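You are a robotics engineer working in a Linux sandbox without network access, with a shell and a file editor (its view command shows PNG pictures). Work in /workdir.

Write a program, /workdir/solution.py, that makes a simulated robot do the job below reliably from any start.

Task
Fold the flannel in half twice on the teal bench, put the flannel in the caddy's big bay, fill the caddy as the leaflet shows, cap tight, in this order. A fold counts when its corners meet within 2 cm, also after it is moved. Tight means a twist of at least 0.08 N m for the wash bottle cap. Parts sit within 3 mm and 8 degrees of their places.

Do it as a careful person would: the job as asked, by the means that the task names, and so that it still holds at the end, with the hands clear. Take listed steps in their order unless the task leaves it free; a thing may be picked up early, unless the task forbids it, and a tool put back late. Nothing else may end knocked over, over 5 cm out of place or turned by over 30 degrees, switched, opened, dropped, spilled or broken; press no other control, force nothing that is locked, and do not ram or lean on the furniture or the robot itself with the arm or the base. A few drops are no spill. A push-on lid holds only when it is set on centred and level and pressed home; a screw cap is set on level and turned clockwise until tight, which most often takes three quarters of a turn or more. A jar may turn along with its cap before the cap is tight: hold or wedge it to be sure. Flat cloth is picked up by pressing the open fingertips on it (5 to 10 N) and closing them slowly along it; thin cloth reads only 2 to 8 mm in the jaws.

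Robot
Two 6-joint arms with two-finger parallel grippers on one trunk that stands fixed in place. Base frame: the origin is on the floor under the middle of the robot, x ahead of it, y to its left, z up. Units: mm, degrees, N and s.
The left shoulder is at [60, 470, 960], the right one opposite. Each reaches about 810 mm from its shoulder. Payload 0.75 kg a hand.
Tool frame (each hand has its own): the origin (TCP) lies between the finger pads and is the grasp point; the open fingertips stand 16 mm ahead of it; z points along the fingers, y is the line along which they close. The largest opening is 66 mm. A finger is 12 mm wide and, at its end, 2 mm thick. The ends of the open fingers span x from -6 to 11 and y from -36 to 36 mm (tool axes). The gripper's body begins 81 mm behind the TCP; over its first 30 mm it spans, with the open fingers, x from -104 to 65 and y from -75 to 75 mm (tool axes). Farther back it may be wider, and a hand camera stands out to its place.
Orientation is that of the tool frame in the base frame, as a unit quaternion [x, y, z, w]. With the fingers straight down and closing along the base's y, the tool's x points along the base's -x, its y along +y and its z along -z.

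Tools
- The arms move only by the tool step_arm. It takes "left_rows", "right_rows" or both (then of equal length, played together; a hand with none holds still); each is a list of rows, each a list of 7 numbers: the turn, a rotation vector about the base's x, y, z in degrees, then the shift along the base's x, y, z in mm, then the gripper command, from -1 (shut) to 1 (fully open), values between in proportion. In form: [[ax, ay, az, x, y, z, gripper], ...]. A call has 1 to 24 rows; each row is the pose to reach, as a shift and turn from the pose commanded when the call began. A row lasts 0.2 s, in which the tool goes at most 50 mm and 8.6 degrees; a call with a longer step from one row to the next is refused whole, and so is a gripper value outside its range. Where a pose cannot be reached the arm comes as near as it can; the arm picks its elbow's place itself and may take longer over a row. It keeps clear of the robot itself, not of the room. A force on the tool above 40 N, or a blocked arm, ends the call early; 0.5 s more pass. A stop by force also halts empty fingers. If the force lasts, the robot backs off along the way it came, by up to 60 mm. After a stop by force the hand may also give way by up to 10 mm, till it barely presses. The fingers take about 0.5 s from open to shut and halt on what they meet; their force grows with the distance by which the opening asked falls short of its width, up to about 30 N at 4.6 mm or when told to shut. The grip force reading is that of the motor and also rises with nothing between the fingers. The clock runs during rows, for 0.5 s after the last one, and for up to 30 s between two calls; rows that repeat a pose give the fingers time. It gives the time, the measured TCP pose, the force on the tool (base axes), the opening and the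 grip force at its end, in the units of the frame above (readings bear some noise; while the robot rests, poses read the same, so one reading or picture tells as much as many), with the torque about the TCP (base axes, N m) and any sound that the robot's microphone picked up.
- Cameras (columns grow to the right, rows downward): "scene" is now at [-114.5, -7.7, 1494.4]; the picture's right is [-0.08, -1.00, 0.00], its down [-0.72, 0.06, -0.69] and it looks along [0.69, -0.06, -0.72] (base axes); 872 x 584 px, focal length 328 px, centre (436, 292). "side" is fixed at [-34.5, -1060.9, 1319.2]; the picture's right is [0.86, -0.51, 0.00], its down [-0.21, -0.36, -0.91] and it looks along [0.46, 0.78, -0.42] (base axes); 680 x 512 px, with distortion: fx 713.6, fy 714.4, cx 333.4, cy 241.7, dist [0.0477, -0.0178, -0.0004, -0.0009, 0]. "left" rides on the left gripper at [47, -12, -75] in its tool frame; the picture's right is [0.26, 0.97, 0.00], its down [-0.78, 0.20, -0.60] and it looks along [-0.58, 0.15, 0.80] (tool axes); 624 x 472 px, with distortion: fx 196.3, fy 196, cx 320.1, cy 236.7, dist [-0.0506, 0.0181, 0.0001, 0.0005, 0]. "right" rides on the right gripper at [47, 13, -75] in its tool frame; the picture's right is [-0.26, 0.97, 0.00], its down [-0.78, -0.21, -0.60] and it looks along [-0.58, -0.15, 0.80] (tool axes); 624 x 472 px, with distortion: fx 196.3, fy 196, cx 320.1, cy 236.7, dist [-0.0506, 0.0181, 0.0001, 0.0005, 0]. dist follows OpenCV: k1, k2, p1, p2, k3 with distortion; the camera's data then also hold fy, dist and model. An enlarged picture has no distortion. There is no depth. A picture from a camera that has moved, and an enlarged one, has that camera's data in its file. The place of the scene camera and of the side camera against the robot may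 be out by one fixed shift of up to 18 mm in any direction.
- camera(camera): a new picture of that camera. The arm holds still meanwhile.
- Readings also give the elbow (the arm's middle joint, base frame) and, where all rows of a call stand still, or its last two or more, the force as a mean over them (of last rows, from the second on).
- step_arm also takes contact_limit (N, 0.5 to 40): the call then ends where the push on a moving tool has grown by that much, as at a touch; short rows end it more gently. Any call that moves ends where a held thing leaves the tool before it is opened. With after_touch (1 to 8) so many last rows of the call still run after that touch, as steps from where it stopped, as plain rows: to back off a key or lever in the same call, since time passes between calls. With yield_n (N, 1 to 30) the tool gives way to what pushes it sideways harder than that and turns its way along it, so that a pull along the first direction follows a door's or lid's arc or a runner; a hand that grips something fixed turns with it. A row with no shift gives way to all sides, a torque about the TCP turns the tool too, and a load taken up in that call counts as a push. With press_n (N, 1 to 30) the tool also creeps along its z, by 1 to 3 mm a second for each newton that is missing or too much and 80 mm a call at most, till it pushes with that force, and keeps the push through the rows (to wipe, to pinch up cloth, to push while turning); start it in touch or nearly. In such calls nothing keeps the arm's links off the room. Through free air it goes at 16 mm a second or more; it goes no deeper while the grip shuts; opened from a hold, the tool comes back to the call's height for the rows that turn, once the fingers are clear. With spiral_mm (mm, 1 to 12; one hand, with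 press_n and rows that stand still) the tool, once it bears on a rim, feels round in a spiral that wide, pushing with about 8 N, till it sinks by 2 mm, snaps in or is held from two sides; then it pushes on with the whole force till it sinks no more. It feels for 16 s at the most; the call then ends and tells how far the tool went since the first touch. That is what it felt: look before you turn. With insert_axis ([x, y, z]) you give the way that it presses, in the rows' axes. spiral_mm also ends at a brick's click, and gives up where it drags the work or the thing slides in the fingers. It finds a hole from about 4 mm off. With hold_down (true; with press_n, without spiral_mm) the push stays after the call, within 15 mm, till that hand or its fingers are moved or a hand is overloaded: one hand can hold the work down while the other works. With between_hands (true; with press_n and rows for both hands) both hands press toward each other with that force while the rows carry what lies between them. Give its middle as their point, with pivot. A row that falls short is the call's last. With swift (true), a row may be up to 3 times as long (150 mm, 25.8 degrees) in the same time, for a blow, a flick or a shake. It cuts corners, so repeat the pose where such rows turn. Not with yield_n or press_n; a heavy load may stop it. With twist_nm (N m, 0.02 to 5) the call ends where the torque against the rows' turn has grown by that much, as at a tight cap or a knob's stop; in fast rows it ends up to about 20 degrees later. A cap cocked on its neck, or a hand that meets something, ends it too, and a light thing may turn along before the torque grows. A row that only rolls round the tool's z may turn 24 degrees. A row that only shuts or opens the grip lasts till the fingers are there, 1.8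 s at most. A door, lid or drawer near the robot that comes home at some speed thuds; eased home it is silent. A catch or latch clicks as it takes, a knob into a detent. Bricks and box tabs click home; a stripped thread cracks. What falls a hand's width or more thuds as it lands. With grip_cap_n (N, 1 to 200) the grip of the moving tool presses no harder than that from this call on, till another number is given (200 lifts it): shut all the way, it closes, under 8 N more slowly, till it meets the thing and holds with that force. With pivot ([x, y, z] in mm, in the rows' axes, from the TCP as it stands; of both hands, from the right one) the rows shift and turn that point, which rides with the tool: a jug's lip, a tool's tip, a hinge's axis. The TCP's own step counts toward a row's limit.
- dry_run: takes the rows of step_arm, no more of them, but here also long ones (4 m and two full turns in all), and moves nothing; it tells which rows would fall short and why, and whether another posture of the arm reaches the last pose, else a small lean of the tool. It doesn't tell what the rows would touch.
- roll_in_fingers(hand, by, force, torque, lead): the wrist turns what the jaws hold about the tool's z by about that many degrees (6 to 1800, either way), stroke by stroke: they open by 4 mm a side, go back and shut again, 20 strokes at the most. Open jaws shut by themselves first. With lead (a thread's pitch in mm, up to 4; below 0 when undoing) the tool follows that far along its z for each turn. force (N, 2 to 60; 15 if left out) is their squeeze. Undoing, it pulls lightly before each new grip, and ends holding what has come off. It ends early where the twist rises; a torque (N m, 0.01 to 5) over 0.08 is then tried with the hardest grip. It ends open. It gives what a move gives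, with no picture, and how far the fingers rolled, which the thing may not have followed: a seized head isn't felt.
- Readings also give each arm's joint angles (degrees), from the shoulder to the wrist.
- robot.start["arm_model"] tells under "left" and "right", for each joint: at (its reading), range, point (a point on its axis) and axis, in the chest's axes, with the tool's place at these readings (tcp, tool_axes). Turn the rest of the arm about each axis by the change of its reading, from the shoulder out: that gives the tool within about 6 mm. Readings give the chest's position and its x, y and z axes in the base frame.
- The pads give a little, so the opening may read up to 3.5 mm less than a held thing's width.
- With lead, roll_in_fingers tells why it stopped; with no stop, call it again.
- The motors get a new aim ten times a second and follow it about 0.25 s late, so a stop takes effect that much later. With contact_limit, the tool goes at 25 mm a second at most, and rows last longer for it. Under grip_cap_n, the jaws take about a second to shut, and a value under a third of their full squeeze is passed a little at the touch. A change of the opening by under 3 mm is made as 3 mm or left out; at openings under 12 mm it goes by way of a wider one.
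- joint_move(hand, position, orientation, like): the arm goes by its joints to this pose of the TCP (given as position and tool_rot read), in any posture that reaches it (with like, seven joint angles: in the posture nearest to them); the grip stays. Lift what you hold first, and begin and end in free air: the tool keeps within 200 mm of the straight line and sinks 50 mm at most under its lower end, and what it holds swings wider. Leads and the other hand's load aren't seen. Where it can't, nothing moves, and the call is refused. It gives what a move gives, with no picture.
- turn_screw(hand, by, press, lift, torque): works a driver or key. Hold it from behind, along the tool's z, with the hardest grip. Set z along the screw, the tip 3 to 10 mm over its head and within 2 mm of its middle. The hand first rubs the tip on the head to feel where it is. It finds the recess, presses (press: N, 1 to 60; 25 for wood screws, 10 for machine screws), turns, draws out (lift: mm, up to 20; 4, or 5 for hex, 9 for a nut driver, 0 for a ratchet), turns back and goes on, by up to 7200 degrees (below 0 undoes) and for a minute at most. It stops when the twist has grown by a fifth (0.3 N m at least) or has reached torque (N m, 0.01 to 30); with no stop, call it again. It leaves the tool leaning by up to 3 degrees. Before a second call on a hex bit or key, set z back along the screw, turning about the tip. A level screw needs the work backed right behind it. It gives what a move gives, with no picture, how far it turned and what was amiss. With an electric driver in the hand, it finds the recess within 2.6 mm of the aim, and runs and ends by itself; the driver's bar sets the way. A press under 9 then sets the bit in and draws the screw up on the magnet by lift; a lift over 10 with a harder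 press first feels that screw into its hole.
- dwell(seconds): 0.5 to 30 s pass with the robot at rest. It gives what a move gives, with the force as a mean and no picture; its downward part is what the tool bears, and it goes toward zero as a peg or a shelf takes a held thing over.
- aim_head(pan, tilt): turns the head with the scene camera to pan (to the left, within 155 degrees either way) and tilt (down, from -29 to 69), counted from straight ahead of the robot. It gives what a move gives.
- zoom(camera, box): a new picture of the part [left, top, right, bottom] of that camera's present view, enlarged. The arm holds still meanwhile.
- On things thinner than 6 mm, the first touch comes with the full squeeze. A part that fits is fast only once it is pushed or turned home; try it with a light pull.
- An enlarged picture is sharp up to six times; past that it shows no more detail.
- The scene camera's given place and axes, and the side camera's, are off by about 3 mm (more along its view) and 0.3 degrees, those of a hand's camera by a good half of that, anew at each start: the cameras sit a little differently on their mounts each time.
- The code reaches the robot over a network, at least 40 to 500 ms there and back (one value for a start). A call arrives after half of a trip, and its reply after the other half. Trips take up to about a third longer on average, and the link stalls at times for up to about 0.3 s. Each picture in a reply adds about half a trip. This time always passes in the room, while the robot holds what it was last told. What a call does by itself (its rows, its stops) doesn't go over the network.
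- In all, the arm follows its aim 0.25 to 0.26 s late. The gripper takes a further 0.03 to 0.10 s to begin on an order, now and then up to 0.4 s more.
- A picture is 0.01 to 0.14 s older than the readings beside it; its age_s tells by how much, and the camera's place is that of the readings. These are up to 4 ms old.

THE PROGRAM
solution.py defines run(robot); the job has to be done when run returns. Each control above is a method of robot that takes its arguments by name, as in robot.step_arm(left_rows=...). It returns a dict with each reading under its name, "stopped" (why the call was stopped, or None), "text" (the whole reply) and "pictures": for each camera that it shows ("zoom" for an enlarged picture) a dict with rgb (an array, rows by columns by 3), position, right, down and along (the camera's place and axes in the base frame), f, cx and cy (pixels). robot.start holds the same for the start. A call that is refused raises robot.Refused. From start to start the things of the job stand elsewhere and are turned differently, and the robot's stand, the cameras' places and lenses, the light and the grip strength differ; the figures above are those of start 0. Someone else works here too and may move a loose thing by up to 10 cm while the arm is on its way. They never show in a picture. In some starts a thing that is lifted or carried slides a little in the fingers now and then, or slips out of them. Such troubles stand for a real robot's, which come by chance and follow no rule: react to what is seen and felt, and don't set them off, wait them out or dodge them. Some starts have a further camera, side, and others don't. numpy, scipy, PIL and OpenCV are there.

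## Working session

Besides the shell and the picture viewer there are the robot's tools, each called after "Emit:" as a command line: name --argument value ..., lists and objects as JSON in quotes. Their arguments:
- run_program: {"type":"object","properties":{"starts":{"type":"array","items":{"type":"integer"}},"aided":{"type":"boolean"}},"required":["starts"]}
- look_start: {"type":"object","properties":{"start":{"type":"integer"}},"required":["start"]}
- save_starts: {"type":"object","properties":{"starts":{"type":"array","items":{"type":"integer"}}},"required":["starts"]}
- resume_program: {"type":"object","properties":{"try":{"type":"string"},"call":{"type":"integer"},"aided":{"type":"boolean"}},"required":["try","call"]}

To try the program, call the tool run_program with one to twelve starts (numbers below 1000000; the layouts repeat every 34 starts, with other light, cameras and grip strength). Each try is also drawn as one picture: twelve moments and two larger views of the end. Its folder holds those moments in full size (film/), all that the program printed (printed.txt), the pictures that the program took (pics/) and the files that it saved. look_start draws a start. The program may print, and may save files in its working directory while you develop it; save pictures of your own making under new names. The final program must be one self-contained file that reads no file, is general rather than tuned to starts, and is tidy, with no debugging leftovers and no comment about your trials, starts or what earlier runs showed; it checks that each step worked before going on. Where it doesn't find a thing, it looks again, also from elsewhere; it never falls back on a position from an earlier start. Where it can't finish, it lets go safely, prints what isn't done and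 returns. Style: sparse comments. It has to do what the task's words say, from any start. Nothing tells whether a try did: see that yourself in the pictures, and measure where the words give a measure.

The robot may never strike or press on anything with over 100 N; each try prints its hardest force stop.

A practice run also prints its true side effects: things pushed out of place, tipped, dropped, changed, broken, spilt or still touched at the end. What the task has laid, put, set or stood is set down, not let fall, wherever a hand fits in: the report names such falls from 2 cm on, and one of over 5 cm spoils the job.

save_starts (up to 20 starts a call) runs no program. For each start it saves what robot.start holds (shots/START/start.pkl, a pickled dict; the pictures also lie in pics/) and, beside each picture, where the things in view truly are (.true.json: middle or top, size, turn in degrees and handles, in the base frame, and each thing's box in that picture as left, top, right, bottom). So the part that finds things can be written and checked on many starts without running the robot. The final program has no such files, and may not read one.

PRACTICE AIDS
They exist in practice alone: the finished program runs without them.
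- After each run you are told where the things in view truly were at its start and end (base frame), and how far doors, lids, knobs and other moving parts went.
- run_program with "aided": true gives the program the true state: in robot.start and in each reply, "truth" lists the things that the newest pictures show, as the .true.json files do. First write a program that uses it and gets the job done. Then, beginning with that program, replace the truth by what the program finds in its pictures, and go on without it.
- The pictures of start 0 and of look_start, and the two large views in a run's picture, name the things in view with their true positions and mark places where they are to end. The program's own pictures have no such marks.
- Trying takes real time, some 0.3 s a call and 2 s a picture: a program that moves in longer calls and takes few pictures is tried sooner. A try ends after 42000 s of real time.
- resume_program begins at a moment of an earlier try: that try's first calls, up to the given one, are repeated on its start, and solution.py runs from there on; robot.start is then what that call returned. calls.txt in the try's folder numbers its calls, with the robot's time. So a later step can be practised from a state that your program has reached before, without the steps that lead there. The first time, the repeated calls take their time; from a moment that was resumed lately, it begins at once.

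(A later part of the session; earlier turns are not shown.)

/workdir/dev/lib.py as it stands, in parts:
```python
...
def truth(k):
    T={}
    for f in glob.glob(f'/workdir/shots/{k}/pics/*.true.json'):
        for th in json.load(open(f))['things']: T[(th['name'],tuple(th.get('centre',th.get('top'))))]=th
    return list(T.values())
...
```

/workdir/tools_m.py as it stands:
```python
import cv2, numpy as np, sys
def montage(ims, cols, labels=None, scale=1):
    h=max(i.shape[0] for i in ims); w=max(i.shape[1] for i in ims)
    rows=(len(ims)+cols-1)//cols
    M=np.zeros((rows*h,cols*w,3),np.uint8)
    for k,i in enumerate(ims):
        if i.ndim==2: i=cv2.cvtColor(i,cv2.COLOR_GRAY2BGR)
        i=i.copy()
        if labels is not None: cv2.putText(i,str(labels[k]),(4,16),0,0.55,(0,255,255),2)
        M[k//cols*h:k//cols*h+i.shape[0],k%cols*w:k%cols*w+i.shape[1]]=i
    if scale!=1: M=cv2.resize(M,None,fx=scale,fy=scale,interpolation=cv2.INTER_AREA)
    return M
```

```bash
cd /workdir && cat src/c_fit.py src/m_bench.py dev/harness.py dev/lib.py exp/common.py exp/c1.py build.py
```

```text
# ---------------------------------------------------------------- fitting models to edges

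# One finger and its carriage, as convex pieces in the tool frame, counted from its inner face.
FINGER = [
    np.array([[x * s, y, z] for s in (-1, 1) for x, y, z in
              [(6.5, 0, 16.5), (6.5, 3, 16.5), (12, 0, -45), (14, 27, -28), (14, 30, -45)]]),
    np.array([[x * s, y, z] for s in (-1, 1) for x, y, z in
              [(13, 3, -44), (14, 27, -28), (16, 48, -52), (18, 3, -62), (18, 48, -62)]]),
]


def profiles(image, pixels, normals, offsets, along=(-1, 0, 1)):
    """Samples of the image across each edge."""
    tangents = np.stack([-normals[:, 1], normals[:, 0]], 1)
    line = pixels[:, None] + normals[:, None] * offsets[None, :, None]
    return sum(cv2.remap(image, (line + k * tangents[:, None]).astype(np.float32), None, cv2.INTER_LINEAR,
                         borderMode=cv2.BORDER_REPLICATE) for k in along) / len(along)


def find_edges(image, pixels, normals, reach, least):
    """The nearest strong step along each normal: a rise in a grey image, any change in a colour one."""
    offsets = np.arange(-reach - 2.5, reach + 2.6, 0.5)
    slope = 2 * ndimage.gaussian_filter1d(profiles(image, pixels, normals, offsets), 1.6, axis=1, order=1)
    if slope.ndim == 3:
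        slope = np.sqrt((slope ** 2).mean(2))
    peak = (slope[:, 1:-1] >= slope[:, :-2]) & (slope[:, 1:-1] >= slope[:, 2:]) & (slope[:, 1:-1] > least)
    score = peak * np.sqrt(np.maximum(slope[:, 1:-1], 0)) * np.exp(-0.7 * (offsets[1:-1] / reach) ** 2)
    k = score[:, 4:-4].argmax(1) + 5
    rows = np.arange(len(pixels))
    a, b, c = slope[rows, k - 1], slope[rows, k], slope[rows, k + 1]
    found = offsets[k] + 0.25 * np.clip((a - c) / np.minimum(a - 2 * b + c, -1e-6), -1, 1)
    return found, peak[rows, k - 1]


def edge_normals(view, points, tangents):
    pixels = view.project(points)
    t = unit(view.project(points + 0.3 * tangents) - pixels)
    return pixels, np.stack([-t[:, 1], t[:, 0]], 1)


class Fit:
    """A model's pose in a view, refined from a guess with covariance cov by laying its edges on the picture's."""

    def __init__(self, view, T, cov, stages, guess=None):
        self.T, self.cov, self.share, self.count = T, cov, 0.0, 0
        guess = T if guess is None else guess
        prior = np.linalg.inv(cov)
        for edges, image, reach, least in stages:
            local, pixels, normals = edges(view, self.T)
            total = len(local)
            if total < 15:
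                return
            offset, found = find_edges(image, pixels, normals, reach, least)
            if found.sum() < 12:
                return
            local, normals = local[found], normals[found]
            target = pixels[found] + normals * offset[found, None]
            for scale in (0.5, 0.3, 0.2, 0.15):
                points = apply(self.T, local)
                pixels = view.project(points)
                miss = ((target - pixels) * normals).sum(1)
                pull = np.stack([((view.project(points + 0.01 * e) - pixels) * normals).sum(1)
                                 for e in np.eye(3)], 1) * 100
                J = np.c_[pull, np.cross(points - self.T[:3, 3], pull)]
                # Neighbouring edge points err together, so each counts for less.
                weight = 0.5 / (1 + (miss / (scale * max(reach, 2.5))) ** 2) / max(1, reach / 3) ** 2
                self.info = J.T @ (J * weight[:, None])
                step = np.linalg.solve(self.info + prior, J.T @ (weight * miss) + prior @ gap(guess, self.T))
                self.T = nudged(self.T, step)
        self.cov = np.linalg.inv(self.info + prior)
        self.count = int((np.abs(miss - J @ step) < 0.8).sum())
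        self.share = self.count / total


# ---------------------------------------------------------------- the caddy (its own frame, z from the bench)

FLOOR = 8.5
BAY = vec(66.5, 0, 8)
SHORT_PEG, TALL_PEG, SOCKET = vec(-62, 60, FLOOR), vec(-62, -5, FLOOR), vec(-55, -66, FLOOR)
LONG_FRAME, SQUARE_FRAME = vec(-130, 36, FLOOR), vec(-127, -64, FLOOR)
OUTLINE = np.array([[-165, -103, 0], [165, -103, 0], [165, 103, 0], [-165, 103, 0]], float)


def frame_walls(centre, a, b, wall, foot, top):
    x, y = centre[:2]
    return [[[x - a, y - b, foot], [x - a + wall, y + b, top]], [[x + a - wall, y - b, foot], [x + a, y + b, top]],
            [[x - a, y - b, foot], [x + a, y - b + wall, top]], [[x - a, y + b - wall, foot], [x + a, y + b, top]]]


WALLS = np.array(frame_walls((0, 0), 165, 103, 6, 0, 17.8) + [[[-32, -97, FLOOR], [-26, 97, 17.7]]]
                 + frame_walls(LONG_FRAME, 21.8, 54.8, 3.9, FLOOR, 17.8)
                 + frame_walls(SQUARE_FRAME, 22.55, 22.55, 3.9, FLOOR, 23.7), float)
SOLIDS = np.concatenate([WALLS, [[[-26, -97, 0], [159, 97, 8]], [[-159, -97, 0], [-26, 97, FLOOR]]]])


def wall_edges(step=4.0):
    lines = [(vec(-159, s * 97, FLOOR), vec(-32, s * 97, FLOOR)) for s in (-1, 1)]
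    lines.append((vec(-159, -97, FLOOR), vec(-159, 97, FLOOR)))
    for low, high in WALLS:
        corners = box_corners(low, high)
        lines += [(corners[i], corners[i | bit]) for i in range(8) for bit in (1, 2, 4) if not i & bit]
    points, tangents = [], []
    for a, b in lines:
        count = max(1, int(norm(b - a) / step))
        points += [a + (b - a) * (k + 0.5) / count for k in range(count)]
        tangents += [unit(b - a)] * count
    return np.array(points), np.array(tangents)


WALL_POINTS, WALL_TANGENTS = wall_edges()


def first_hit(boxes, eye, rays):
    rays = np.where(np.abs(rays) < 1e-9, 1e-9, rays)[:, None]
    a, b = (boxes[None, :, 0] - eye) / rays, (boxes[None, :, 1] - eye) / rays
    near, far = np.minimum(a, b).max(-1), np.maximum(a, b).min(-1)
    near = np.where((near <= far) & (near > 0), near, 1e6)
    return np.where(near.min(1) < 1e6, near.argmin(1), -1), near.min(1)


def caddy_edges(view, T, creases=True):
    """The caddy's visible edges, with normals that point to the brighter wood."""
    pixels, normals = edge_normals(view, apply(T, WALL_POINTS), WALL_TANGENTS @ T[:3, :3].T)
    eye = apply(inv(T), view.eye)
    keep = np.nonzero(view.sees(pixels))[0]
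    to = WALL_POINTS[keep] - eye
    keep = keep[first_hit(SOLIDS, eye, unit(to))[1] > np.linalg.norm(to, axis=1) - 0.05]
    pixels, normals = pixels[keep], normals[keep]

    def level(offset):
        rays = view.rays(pixels + normals * offset) @ T[:3, :3]
        solid, distance = first_hit(SOLIDS, eye, rays)
        top = creases & (eye[2] + rays[:, 2] * distance > SOLIDS[solid, 1, 2] - 1e-3)
        return np.where((solid < 0) | (solid > len(WALLS)), 0, np.where(solid == len(WALLS), -1, 1 + top))

    a, b = level(0.3), level(-0.3)
    clear = (a != b) & (a >= 0) & (b >= 0) & (a == level(2.0)) & (b == level(-2.0))
    return WALL_POINTS[keep][clear], pixels[clear], (normals * np.where(a > b, 1, -1)[:, None])[clear]


def caddy_outline(view, T):
    return caddy_edges(view, T, creases=False)


def fit_caddy(view, T, cov):
    """Finds the caddy near T; where the guess is loose, tries turns of the view first."""
    rgb = view.rgb.astype(np.float32)
    if view.f[0] > 600:
        rgb = cv2.GaussianBlur(rgb, (0, 0), 0.9)
    hue, wood = rgb[..., 0] - rgb[..., 1], rgb[..., 0] - 0.6 * rgb[..., 1]
    fine = [(caddy_edges, wood, reach, 2.5) for reach in (2.5, 2, 2)]
    local, pixels, normals = caddy_outline(view, T)
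    if len(local) < 30:
        return Fit(view, T, cov, [])
    points = apply(T, local[::len(local) // 150 + 1])
    normals = normals[::len(local) // 150 + 1]
    root = np.linalg.cholesky(cov)
    drift = np.mean(sum(((view.project(apply(nudged(T, d), local)) - pixels) ** 2).sum(1) for d in root.T)) ** 0.5
    starts = [T]
    if drift > 3:
        soft = cv2.GaussianBlur(hue, (0, 0), max(2.0, drift / 8))
        slope = np.dstack([cv2.Sobel(soft, cv2.CV_32F, 1, 0), cv2.Sobel(soft, cv2.CV_32F, 0, 1)])
        slope /= np.linalg.norm(slope, axis=2, keepdims=True) + 12
        draws = np.random.default_rng(0).normal(size=(6000, 6)) @ root.T * 1.2
        for shrink in (0.35, 0.15, 0):
            arm = points - T[:3, 3]
            swing = np.cross(draws[:, None, 3:], arm)
            moved = points + draws[:, None, :3] + swing + np.cross(draws[:, None, 3:], swing) / 2
            at = np.clip(view.project(moved), 0, view.size - 1).round().astype(int)
            order = np.argsort(-(slope[at[..., 1], at[..., 0]] * normals).sum((1, 2)))
            best = draws[order[:20]]
            draws = np.repeat(best, 150, 0) + np.random.default_rng(1).normal(size=(3000, 6)) @ root.T * shrink
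        starts += [nudged(T, d) for d in best[[0, 4, 12]]]
    rough = [(caddy_outline, hue, reach, 2.0) for reach in ((8, 6, 4, 3) if drift > 3 else (4, 3))]
    fits = []
    for start in starts[::-1]:
        fits.append(Fit(view, start, cov, rough + fine, guess=T))
        if fits[-1].share > 0.85:
            break
    return max(fits, key=lambda fit: fit.count)


def spot_caddy(view):
    """The caddy's rough pose from a wide view, by matching its plan."""
    plan = Plan((100, -650), (900, 500), 4.0)
    flat, valid = plan.warp(view, BENCH + 14)
    patch = Plan((-185, -185), (185, 185), 1.0)
    best = (-1.0, None)
    for yaw in range(-45, 46, 3):
        turn = flat_pose(0, 0, yaw, 0)
        picture = np.full(patch.shape + (3,), (70, 110, 100), np.float32)
        for (low, high), colour in zip(SOLIDS[::-1], [(45, 58, 48), (165, 115, 70)] + [(175, 120, 72)] * len(WALLS)):
            picture[patch.fill(apply(turn, box_corners(low, high)[[0, 2, 6, 4]]))] = colour
        inside = patch.fill(apply(turn, OUTLINE * 1.12)).astype(np.float32)
        picture, inside = (cv2.resize(a, (93, 93), interpolation=cv2.INTER_AREA) for a in (picture, inside))
        score = cv2.matchTemplate(flat, picture, cv2.TM_CCOEFF_NORMED, mask=np.dstack([inside] * 3))
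        score = np.nan_to_num(score, posinf=0, neginf=0) * valid[46:-46, 46:-46]
        cell = np.unravel_index(score.argmax(), score.shape)
        if score[cell] > best[0]:
            best = (float(score[cell]), flat_pose(*plan.world(np.add(cell, 46)), yaw))
    return best
# ---------------------------------------------------------------- getting to know the bench

class Bench:
    """The two arms and the scene camera, brought into one frame by way of the caddy."""

    def __init__(self, robot):
        self.robot = robot
        self.left, self.right = Arm(robot, "left"), Arm(robot, "right")
        self.scene_fix = np.eye(4)
        self.caddy = None

    def scene(self, around=None):
        """A scene picture, enlarged about these points if any are given."""
        if around is None:
            picture = self.robot.camera(camera="scene")["pictures"]["scene"]
            self.wide = {key: value for key, value in picture.items() if key != "rgb"}
            self.wide_shape = np.shape(picture["rgb"])
        else:
            wide = View({**self.wide, "rgb": np.zeros(self.wide_shape, np.uint8)})
            wide.T = self.scene_fix @ wide.told
            pixels = wide.project(around)
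            half = min(max((np.ptp(pixels, axis=0) / 2 + 4) / wide.size), 0.5)
            half = max(half, 1 / 12) * wide.size
            middle = np.clip((pixels.min(0) + pixels.max(0)) / 2, half, wide.size - half)
            box = np.clip(np.r_[middle - half, middle + half].round(), 0, np.r_[wide.size, wide.size])
            picture = self.robot.zoom(camera="scene", box=[int(v) for v in box])["pictures"]["zoom"]
        view = View(picture)
        view.T = self.scene_fix @ view.told
        return view

    def rise(self, arm, height):
        T = arm.aim
        if T[2, 3] < BENCH + height - 10:
            T = shifted(T, UP * (BENCH + height - T[2, 3]))
            while arm.stretch(T) > 0:
                T = shifted(T, -5 * toward(arm.bearing(T[:3, 3])))
            arm.go(T)

    def park(self, arm):
        side = np.sign(arm.shoulder[1])
        target = hand_pose(arm.shoulder + vec(270, -20 * side, 80), 0)
        if norm(gap(target, arm.T)[:3]) > 40:
            self.rise(arm, 170)
            arm.swing(target)

    def survey(self):
        for arm in (self.left, self.right):
            arm.sync()
            self.park(arm)
        for pan, tilt in ((-4, 49), (-4, 58), (-25, 49), (20, 49)):
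            self.robot.aim_head(pan=pan, tilt=tilt)
            score, rough = spot_caddy(self.scene())
            if score < 0.4:
                continue
            view = self.scene(apply(rough, OUTLINE * 1.12))
            fit = fit_caddy(view, rough, np.diag(vec(12, 12, 11, 0.35 * DEG, 0.35 * DEG, 2 * DEG) ** 2))
            note('survey', score, fit.share, fit.count, fit.T[:3, 3], rotvec_of(fit.T[:3, :3]) / DEG)  #dev
            if fit.share > 0.55:
                self.caddy = flat_pose(*fit.T[:2, 3], heading(fit.T[:3, 0]))
                self.scene_fix = self.caddy @ inv(fit.T)
                return
        raise Trouble("the caddy was not found")

    def sight(self, arm, view):
        """Corrects an arm's model, and the view, by the caddy in its picture."""
        M = lever(self.caddy[:3, 3] - view.eye)
        fit = fit_caddy(view, self.caddy, M @ arm.camera_cov() @ M.T)
        camera = self.caddy @ inv(fit.T) @ view.T
        note('sight', arm.side, fit.share, fit.count, gap(camera, view.T) / vec(1, 1, 1, DEG, DEG, DEG))  #dev
        if fit.share < 0.55 or fit.count < 120:
            return False
        M = lever(view.eye - self.caddy[:3, 3])
        arm.learn(camera, M @ np.linalg.inv(fit.info + 1e-6 * np.eye(6)) @ M.T)
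        view.T = camera
        return True

    def calibrate(self, arm):
        middle = apply(self.caddy, (-30, 0, 0))
        way, far = arm.bearing(middle), norm((middle - arm.shoulder)[:2])
        good = 0
        for swing, back, height, turn, lean in ((0, 140, 190, 0, 0), (16, 170, 140, 25, 0), (-16, 60, 140, -25, 20),
                                                (0, 230, 130, 0, 25), (8, 40, 150, 45, -8), (-8, 120, 220, -10, 0)):
            p = arm.shoulder + toward(way + swing) * min(far - back, 540 + 2 * lean)
            p[2] = BENCH + height
            facing = heading(middle - p)
            arm.swing(hand_pose(p, way + np.clip(wrap(facing - way) + turn, -70, 70), lean, way + swing))
            good += self.sight(arm, arm.look())
            if good == 5:
                break
        if good < 3:
            raise Trouble(f"the {arm.side} hand could not make out the caddy")
# ---- dev harness (never in the final file)
import pickle, time, base64, zlib, traceback
np.set_printoptions(linewidth=200, suppress=True, precision=2)
_NOTES = []
class Logged:
    def __init__(s, robot, first=0):
        s._r = robot; s.n = first; s.start = robot.start; s.Refused = robot.Refused; s.log = [(first, 'start', {}, s._slim(robot.start))]
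        s.truth = {}; s._truth(robot.start); s.clock = robot.start.get('clock', 0)
    def _truth(s, r):
        t = r.get('truth')
        if t: s.last_truth = t
    def _slim(s, r):
        r = dict(r); r['pictures'] = {k: {a: b for a, b in p.items() if a != 'rgb'} for k, p in (r.get('pictures') or {}).items()}
        return r
    def __getattr__(s, name):
        f = getattr(s._r, name)
        def call(**kw):
            r = f(**kw); s.n += 1; s.log.append((s.n, name, kw, s._slim(r))); s._truth(r); s.clock = r.get('clock', s.clock)
            if r.get('stopped'): note('STOP', r['stopped'])
            if 'ound' in r.get('text', '') and r.get('sound'): note('SOUND', r.get('sound'))
            return r
        return call
_ROBOT = [None]
def note(*a):
    r = _ROBOT[0]
    line = ('[%d %.0fs] ' % (r.n, r.clock) if r else '') + ' '.join(('%.2f' % x) if isinstance(x, float) else str(x) for x in a)
    _NOTES.append(line)
    if r is None: print(line)
    else:
        with open('notes.txt', 'a') as f: f.write(line + '\n')
def _plain(o):
    if isinstance(o, View): return None
    if isinstance(o, dict): return {k: _plain(v) for k, v in o.items() if k not in ('robot', 'pictures')}
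    if type(o) in (list, tuple): return type(o)(_plain(v) for v in o)
    if type(o).__name__ == 'Arm': return ('__arm__', o.side)
    return o
def checkpoint(job, name):
    if _ROBOT[0] is None: return
    st = dict(call=job.robot.n, job=_plain(job.__dict__), left=_plain(job.left.__dict__), right=_plain(job.right.__dict__))
    pickle.dump(st, open('ck_%s.pkl' % name, 'wb')); note('CHECKPOINT', name)
def restore(robot, st):
    job = Job.__new__(Job); arms = {}
    for side in ('left', 'right'):
        a = arms[side] = Arm.__new__(Arm); a.__dict__.update(st[side]); a.robot = robot
    def back(o):
        if type(o) is tuple and len(o) == 2 and isinstance(o[0], str) and o[0] == '__arm__': return arms[o[1]]
        if isinstance(o, dict): return {k: back(v) for k, v in o.items()}
        if type(o) in (list, tuple): return type(o)(back(v) for v in o)
        return o
    job.__dict__.update(back(st['job'])); job.robot = robot
    return job
def true_thing(robot, name):
    return [t for t in robot.last_truth if t['name'] == name]
def run(robot):
    st = pickle.loads(zlib.decompress(base64.b64decode(STATE))) if STATE else None
    robot = Logged(robot, st['call'] if st else 0); _ROBOT[0] = robot; t0 = time.time()
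    try:
        experiment(restore(robot, st) if st else Job(robot))
    except Exception:
        note(traceback.format_exc()); print(traceback.format_exc()[-150:])
    note('END wall', time.time() - t0, 'cpu', time.process_time())
    pickle.dump(robot.log, open('log.pkl', 'wb'))
import sys,glob,os,json,pickle,time
sys.path.insert(0,'/workdir')
from tools_m import montage
for _f in sorted(glob.glob('/workdir/src/[a-y]_*.py')): exec(compile(open(_f).read(),_f,'exec'))
np.set_printoptions(linewidth=200,suppress=True,precision=2)
def load_pic(path):
    d=json.load(open(path[:-4]+'.json')); d['rgb']=np.ascontiguousarray(cv2.imread(path)[...,::-1]); return d
def shot(k): return pickle.load(open(f'/workdir/shots/{k}/start.pkl','rb'))
def truth(k):
    T={}
    for f in glob.glob(f'/workdir/shots/{k}/pics/*.true.json'):
        for th in json.load(open(f))['things']: T[(th['name'],tuple(th.get('centre',th.get('top'))))]=th
    return list(T.values())
def save(im,name='a'): cv2.imwrite(f'/workdir/tmp/{name}.png',im)
def bgr(a): return np.ascontiguousarray(np.clip(a,0,255).astype(np.uint8)[...,::-1])
def dots(view,px,K=2,box=None,im=None,col=(255,255,255)):
    box=np.array(box if box is not None else [0,0,*view.size]).astype(int)
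    if im is None: im=cv2.resize(bgr(view.rgb[box[1]:box[3],box[0]:box[2]]),None,fx=K,fy=K,interpolation=cv2.INTER_CUBIC)
    for u in px: cv2.circle(im,tuple(int(a) for a in (u-box[:2]+.5)*K),1,col,-1)
    return im
def note(*a): print(*a)
def load_log(run):
    d=glob.glob(f'/workdir/runs/{run:03d}_*')[0]
    return d,pickle.load(open(d+'/log.pkl','rb'))
class Fake:
    pass
def cloth_truth(job, zoom=True):
    v = job.scene(np.array([[220, -230, 740], [700, 560, 740], [220, 560, 740], [700, -230, 740]], float))
    f = true_thing(job.robot, 'flannel')[0]; c = true_thing(job.robot, 'record care caddy')
    if c: job.off = np.r_[job.caddy[:2, 3] - c[0]['centre'][:2], 0]
    note('cloth', {k: v for k, v in f.items() if k not in ('name', 'box')})
    return np.array(f['own_corners']) + job.off
def pinch(job, arm, p, facing, opening=40, force=7, lean=None, zt=14):
    p = vec(p[0], p[1], BENCH + zt + 2)
    lean = arm.lean_for(p, facing, 5) if lean is None else lean
    T = hand_pose(p, facing, lean); T = shifted(T, (UP * -1 - T[:3, 2]) * TIP)
    arm.swing(shifted(T, UP * 50), width=opening)
    arm.go(shifted(T, UP * 6), speed=80); f0 = arm.value('wrist_force')
    r = norm((p - arm.shoulder)[:2])
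    arm.go(shifted(T, -UP * force * r * r / 336000), speed=30)
    note('press', arm.T[2, 3] - BENCH, arm.value('wrist_force') - f0, 'lean', lean)
    arm.set_width(0, rows=8); arm.set_width(0, rows=2)
    note('shut', arm.width, arm.value('grasp_force'), arm.T[2, 3] - BENCH, arm.value('wrist_force') - f0)
    return T
exec(open('/workdir/exp/common.py').read())
def experiment(job):
    arm = job.left
    A, B, C, D = cloth_truth(job)
    src, dst = (A + D) / 2, (B + C) / 2; u = unit((dst - src) * vec(1, 1, 0))
    facing = heading(u) + 90
    T = pinch(job, arm, src + u * 18, facing, opening=44)
    arm.look()
    arm.go(shifted(T, UP * 30 + u * 5), speed=60); note('lift', arm.width); arm.look(); cloth_truth(job)
    L = norm(dst - src) - 30
    stops = [shifted(T, u * L / 2 * (1 - np.cos(a)) + UP * (12 + 0.8 * L / 2 * np.sin(a))) for a in np.linspace(.4, np.pi, 9)]
    arm.go(*stops[:4], speed=100); note('mid', arm.width); cloth_truth(job); job.robot.camera(camera='side')
    arm.go(*stops[4:], speed=100); note('end', arm.width); cloth_truth(job)
    arm.set_width(30, rows=3); arm.go(shifted(arm.aim, UP * 60)); job.park(arm); cloth_truth(job)
#!/usr/bin/env python3
"""build.py final | build.py exp/x.py [checkpoint.pkl]"""
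import sys, glob, re, base64, zlib, pickle
parts = [open(f).read().rstrip('\n') for f in sorted(glob.glob('/workdir/src/[a-y]_*.py'))]
if sys.argv[1] == 'final':
    text = '\n\n\n'.join(parts + [open('/workdir/src/z_main.py').read()])
    text = '\n'.join(l for l in text.split('\n') if not l.rstrip().endswith('#dev'))
else:
    state = ''
    if len(sys.argv) > 2:
        raw = open(sys.argv[2], 'rb').read(); state = base64.b64encode(zlib.compress(raw)).decode()
        print('resume at call', pickle.loads(raw)['call'])
    text = '\n\n\n'.join(parts + [open('/workdir/dev/harness.py').read(), 'STATE = %r' % state, open(sys.argv[1]).read()])
compile(text, 'solution.py', 'exec')
open('/workdir/solution.py', 'w').write(text); print(len(text.split('\n')), 'lines')
```

View /workdir/start0/pics/000_scene.png

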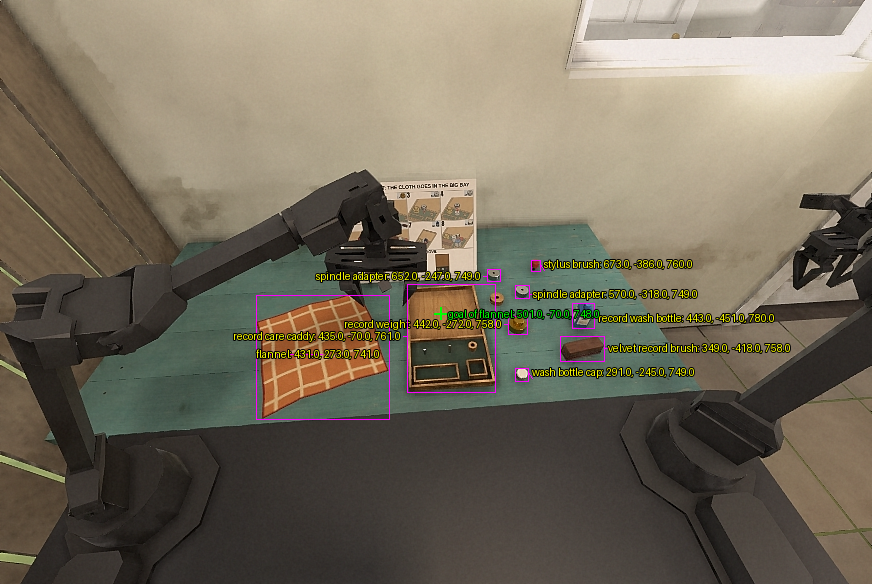

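```bash
cd /workdir && ls runs runs/012_start9 runs/012_start9/pics runs/013_start9 && cat runs/013_start9/notes.txt | cut -c1-600 && cat dev/t6.py && python3 -c "
import json,glob
for f in glob.glob('shots/9/pics/*scene*.true.json'):
    for t in json.load(open(f))['things']: print(t)
"
```

```text
runs:
002_start1
004_start9
005_start9
006_start9
007_start9
008_start10
008_start11
008_start9
009_start10
009_start9
010_start10
011_start10
012_start9
013_start9

runs/012_start9:
calls.txt
ck_cal.pkl
film
film.png
log.pkl
notes.txt
pics
printed.txt
solution.py

runs/012_start9/pics:
000_left.json
000_left.png
000_right.json
000_right.png
000_scene.json
000_scene.png
000_side.json
000_side.png
007_scene.json
007_scene.png
008_zoom.json
008_zoom.png
010_right.json
010_right.png
013_right.json
013_right.png
015_right.json
015_right.png
018_right.json
018_right.png
020_right.json
020_right.png
098_left.json
098_left.png
101_left.json
101_left.png
103_left.json
103_left.png
106_left.json
106_left.png
108_left.json
108_left.png

runs/013_start9:
calls.txt
film
film.png
log.pkl
notes.txt
pics
printed.txt
solution.py
[93 122s] cloth {'centre': [475.0, 216.0, 741.0], 'corners': [[613.0, 57.0, 741.0], [630.0, 358.0, 743.0], [327.0, 381.0, 741.0], [310.0, 80.0, 741.0]], 'top_z': 744.0, 'own_corners': [[327.0, 381.0, 741.0], [310.0, 80.0, 741.0], [613.0, 57.0, 741.0], [630.0, 358.0, 743.0]], 'lies_open': 1.0}
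[96 129s] press 15.22 [-4.9  1.4  6. ] lean 0.00
[98 134s] shut 2.30 22.7 15.42 [-2.6  0.2  4.9]
[100 136s] lift 2.30
[102 136s] cloth {'centre': [477.0, 231.0, 745.0], 'corners': [[613.0, 73.0, 741.0], [612.0, 374.0, 742.0], [351.0, 402.0, 741.0], [312.0, 100.0, 741.0]], 'top_z': 786.0, 'own_corners': [[351.0, 402.0, 741.0], [312.0, 100.0, 741.0], [613.0, 73.0, 741.0], [612.0, 374.0, 742.0]], 'lies_open': 0.97}
[103 141s] mid 2.30
[104 141s] cloth {'centre': [474.0, 202.0, 769.0], 'corners': [[614.0, 77.0, 741.0], [611.0, 256.0, 753.0], [351.0, 269.0, 769.0], [311.0, 102.0, 741.0]], 'top_z': 874.0, 'own_corners': [[467.0, 268.0, 767.0], [311.0, 102.0, 741.0], [614.0, 77.0, 741.0], [494.0, 255.0, 749.0]], 'lies_open': 0.63}
[106 146s] end 2.30
[107 146s] cloth {'centre': [469.0, 146.0, 746.0], 'corners': [[614.0, 77.0, 741.0], [623.0, 198.0, 744.0], [330.0, 214.0, 753.0], [311.0, 102.0, 741.0]], 'top_z': 775.0, 'own_corners': [[444.0, 174.0, 744.0], [311.0, 102.0, 741.0], [614.0, 77.0, 741.0], [470.0, 186.0, 749.0]], 'lies_open': 0.44}
[112 155s] cloth {'centre': [469.0, 145.0, 746.0], 'corners': [[614.0, 77.0, 741.0], [623.0, 198.0, 743.0], [330.0, 214.0, 753.0], [311.0, 102.0, 741.0]], 'top_z': 775.0, 'own_corners': [[442.0, 174.0, 744.0], [311.0, 102.0, 741.0], [614.0, 77.0, 741.0], [470.0, 186.0, 749.0]], 'lies_open': 0.45}
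[112 155s] END wall 69.41 cpu 0.69
from lib import *
from scipy.optimize import least_squares
from scipy.sparse import lil_matrix
def model(s,w=66.):
    zt,x1,x2,g,a,a2,b,t=s; P=[];Tn=[];O=[]
    for sg in(-1,1):
        m=vec(1,sg,1); c1=vec(x1,w/2+g,zt); c2=vec(x2,w/2+g,zt); c3=c2+vec(0,t,0); mid=vec(0,w/2+4,zt-18)
        for p,d,ls in((c1,c2-c1,np.linspace(.15,.85,7)),(c1,vec(-a,0,-1),np.linspace(2,40,14)),(c3,vec(a2,b,-1),np.linspace(2,22,9))):
            for l in ls: P.append((p+d*l)*m); Tn.append(unit(d)*m); O.append(mid*m)
    return np.array(P),np.array(Tn),np.array(O)
V=[]
for k in range(34):
    s=shot(k)
    for side in('right','left'):
        v=View(s['pictures'][side]); rb=Fake(); rb.start=s; M=Arm(rb,side).mount; M[:3,3]=(47.15,12.46 if side=='right' else -12.46,-75.25)
        v.T=M; v.g=np.sqrt(v.rgb.astype(np.float32).max(2))*16; v.k=(k,side); V.append(v)
s=vec(14,-6,6,0,.1,.1,.5,2); D=np.zeros((len(V),3))
for reach in(7,5,3,2,2):
    obs=[]
    for v,d in zip(V,D):
        P,Tn,O=model(s); px,n=edge_normals(v,P+d,Tn); n*=np.sign(((px-v.project(O+d))*n).sum(1))[:,None]
        o,f=find_edges(v.g,px,n,reach,3); obs.append((px+n*o[:,None],n,f))
    def res(x):
        P=model(x[:8])[0]; r=[]
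        for v,d,(t,n,f) in zip(V,x[8:].reshape(-1,3),obs): r+= [((v.project(P+d)-t)*n).sum(1)*f, d/2.5*.3]
        return np.r_[np.concatenate(r),(x[3])*30,(x[2]+x[1])*0.01,(x[5]-x[4])*100]
    N=len(model(s)[0])+3; S=lil_matrix((N*len(V)+3,8+3*len(V))); S[:,:8]=1
    for i in range(len(V)): S[i*N:(i+1)*N,8+3*i:11+3*i]=1
    R=least_squares(res,np.r_[s,D.ravel()],jac_sparsity=S,loss='cauchy',f_scale=max(.3,reach/6),max_nfev=25); s=R.x[:8]; D=R.x[8:].reshape(-1,3)
    print(reach,s,np.median(np.abs(R.fun[R.fun!=0])),D.mean(0),D.std(0))
print(D[18:22])
ims=[]
for i in (0,1,18,19):
    v=V[i]; px=v.project(model(s)[0]+D[i]); ims.append(dots(v,px,K=3,box=[200,160,440,290],col=(0,0,255)))
save(montage(ims,2))
{'name': 'flannel', 'centre': [475.0, 216.0, 741.0], 'corners': [[613.0, 57.0, 741.0], [630.0, 358.0, 743.0], [327.0, 381.0, 741.0], [310.0, 80.0, 741.0]], 'top_z': 744.0, 'own_corners': [[327.0, 381.0, 741.0], [310.0, 80.0, 741.0], [613.0, 57.0, 741.0], [630.0, 358.0, 743.0]], 'lies_open': 1.0, 'box': [232, 161, 406, 283]}
{'name': 'teal bench', 'top': [570.0, 30.0, 740.0], 'size': [1480.0, 680.0], 'yaw': -90.0}
{'name': "caddy's big bay", 'top': [501.0, -120.0, 748.0], 'size': [192.0, 184.0], 'yaw': -90.0}
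{'name': 'velvet record brush', 'centre': [295.0, -314.0, 758.0], 'size': [100.0, 34.0, 36.0], 'yaw': -89.0, 'tilt': 0, 'foot_top_z': [740.0, 776.0], 'box': [575, 268, 637, 294]}
{'name': 'record wash bottle', 'centre': [475.0, -273.0, 780.0], 'size': [36.0, 36.0, 80.0], 'yaw': -32.0, 'tilt': 0, 'foot_top_z': [740.0, 820.0], 'box': [555, 181, 584, 219]}
{'name': 'record weight', 'centre': [428.0, -413.0, 758.0], 'size': [48.0, 48.0, 36.0], 'yaw': -83.0, 'tilt': 0, 'foot_top_z': [740.0, 776.0], 'box': [626, 211, 654, 238]}
{'name': 'spindle adapter', 'centre': [529.0, -392.0, 749.0], 'size': [38.0, 38.0, 18.0], 'yaw': 111.0, 'tilt': 0, 'foot_top_z': [740.0, 758.0], 'box': [607, 178, 628, 197]}
{'name': 'spindle adapter', 'centre': [599.0, -304.0, 749.0], 'size': [38.0, 38.0, 18.0], 'yaw': 91.0, 'tilt': 0, 'foot_top_z': [740.0, 758.0], 'box': [561, 155, 580, 174]}
{'name': 'stylus brush', 'centre': [384.0, -315.0, 760.0], 'size': [25.0, 25.0, 40.0], 'yaw': -133.0, 'tilt': 0, 'foot_top_z': [740.0, 780.0], 'box': [590, 231, 606, 248]}
{'name': 'wash bottle cap', 'centre': [245.0, -268.0, 749.0], 'size': [27.0, 27.0, 18.0], 'yaw': -85.0, 'tilt': 0, 'foot_top_z': [740.0, 758.0], 'box': [575, 299, 593, 316]}
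{'name': 'brush stand', 'centre': [545.0, -285.0, 749.0], 'size': [40.0, 40.0, 18.0], 'yaw': 180.0, 'tilt': 0, 'foot_top_z': [740.0, 758.0], 'box': [556, 173, 577, 191]}
{'name': 'record care caddy', 'centre': [435.0, -120.0, 761.0], 'size': [206.0, 330.0, 43.0], 'yaw': -90.0, 'tilt': 0, 'foot_top_z': [740.0, 783.0], 'box': [440, 160, 559, 300]}
```

```bash
cd /workdir && ls runs/013_start9/pics/*.png && cat mont.py && ./mont.py 13 'left|zoom|side' 3 0.8 && python3 - <<'E'
import sys; sys.path.insert(0,'dev')
from lib import *
for k in range(34):
    T=truth(k); f=[t for t in T if t['name']=='flannel'][0]; c=[t for t in T if t['name']=='record care caddy'][0]
    print(k,c['centre'][:2],[tuple(int(a) for a in p[:2]) for p in f['own_corners']])
E
```

```text
runs/013_start9/pics/114_zoom.png
runs/013_start9/pics/121_left.png
runs/013_start9/pics/124_left.png
runs/013_start9/pics/125_zoom.png
runs/013_start9/pics/127_zoom.png
runs/013_start9/pics/128_side.png
runs/013_start9/pics/131_zoom.png
runs/013_start9/pics/137_zoom.png
#!/usr/bin/env python3
"""mont.py RUN pattern cols scale [first last]"""
import sys,glob,cv2,os,re
from tools_m import montage
run=sys.argv[1]; d=sorted(glob.glob(f'/workdir/runs/{int(run.split("_")[0]):03d}_*'+(run.split("_")[1] if "_" in run else "")))[0]
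fs=[f for f in sorted(glob.glob(d+'/pics/*.png'),key=lambda f:int(os.path.basename(f).split('_')[0])) if re.search(sys.argv[2],os.path.basename(f))]
if len(sys.argv)>5: fs=fs[int(sys.argv[5]):int(sys.argv[6]) if len(sys.argv)>6 else None]
ims=[cv2.imread(f) for f in fs]; ims=[cv2.resize(i,(int(i.shape[1]*584/i.shape[0]),584)) for i in ims]
cv2.imwrite('/workdir/tmp/a.png',montage(ims,int(sys.argv[3]),[os.path.basename(f) for f in fs],float(sys.argv[4]))); print(len(fs))
8
0 [435.0, -70.0] [(231, 368), (333, 84), (621, 180), (519, 465)]
1 [435.0, -20.0] [(309, 461), (306, 159), (610, 150), (613, 453)]
2 [435.0, -120.0] [(301, 303), (347, 6), (647, 44), (602, 343)]
3 [485.0, -70.0] [(360, 440), (314, 141), (613, 89), (659, 388)]
4 [485.0, -70.0] [(383, 433), (345, 134), (646, 89), (684, 389)]
5 [535.0, -170.0] [(325, 294), (388, -1), (686, 56), (624, 352)]
6 [485.0, -70.0] [(321, 427), (351, 127), (654, 151), (623, 452)]
7 [385.0, -70.0] [(246, 423), (245, 121), (549, 115), (549, 417)]
8 [485.0, -170.0] [(279, 246), (364, -44), (657, 36), (572, 326)]
9 [435.0, -120.0] [(327, 381), (310, 80), (613, 57), (630, 358)]
10 [435.0, -120.0] [(281, 398), (250, 98), (552, 60), (583, 361)]
11 [485.0, -70.0] [(358, 441), (315, 143), (615, 93), (658, 392)]
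12 [435.0, -20.0] [(228, 450), (269, 151), (571, 186), (529, 486)]
13 [385.0, -70.0] [(224, 346), (281, 50), (580, 100), (523, 397)]
14 [435.0, -170.0] [(253, 264), (375, -12), (655, 105), (534, 381)]
15 [435.0, -20.0] [(254, 497), (261, 195), (565, 197), (557, 499)]
16 [485.0, -170.0] [(378, 339), (333, 40), (633, -12), (678, 287)]
17 [435.0, -120.0] [(316, 427), (298, 126), (600, 101), (619, 403)]
18 [435.0, -120.0] [(274, 366), (258, 65), (561, 42), (577, 344)]
19 [435.0, -120.0] [(233, 310), (306, 17), (602, 84), (529, 377)]
20 [485.0, -70.0] [(349, 423), (344, 121), (647, 109), (653, 411)]
21 [435.0, -20.0] [(260, 433), (321, 137), (620, 193), (559, 489)]
22 [435.0, -20.0] [(275, 479), (329, 183), (629, 231), (575, 528)]
23 [435.0, -120.0] [(289, 303), (327, 4), (629, 35), (591, 335)]
24 [385.0, -70.0] [(210, 385), (301, 98), (592, 184), (501, 472)]
25 [485.0, -170.0] [(385, 338), (351, 38), (652, -3), (686, 297)]
26 [435.0, -20.0] [(334, 488), (333, 186), (637, 180), (637, 482)]
27 [485.0, -120.0] [(309, 382), (356, 84), (657, 126), (610, 424)]
28 [485.0, -170.0] [(315, 249), (357, -50), (658, -14), (617, 285)]
29 [485.0, -70.0] [(400, 491), (312, 202), (600, 107), (689, 396)]
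30 [435.0, -120.0] [(252, 368), (329, 76), (624, 148), (547, 440)]
31 [435.0, -120.0] [(295, 353), (330, 53), (633, 82), (598, 382)]
32 [435.0, -120.0] [(242, 321), (350, 39), (636, 141), (528, 424)]
33 [435.0, -20.0] [(298, 426), (304, 124), (608, 124), (602, 426)]
```

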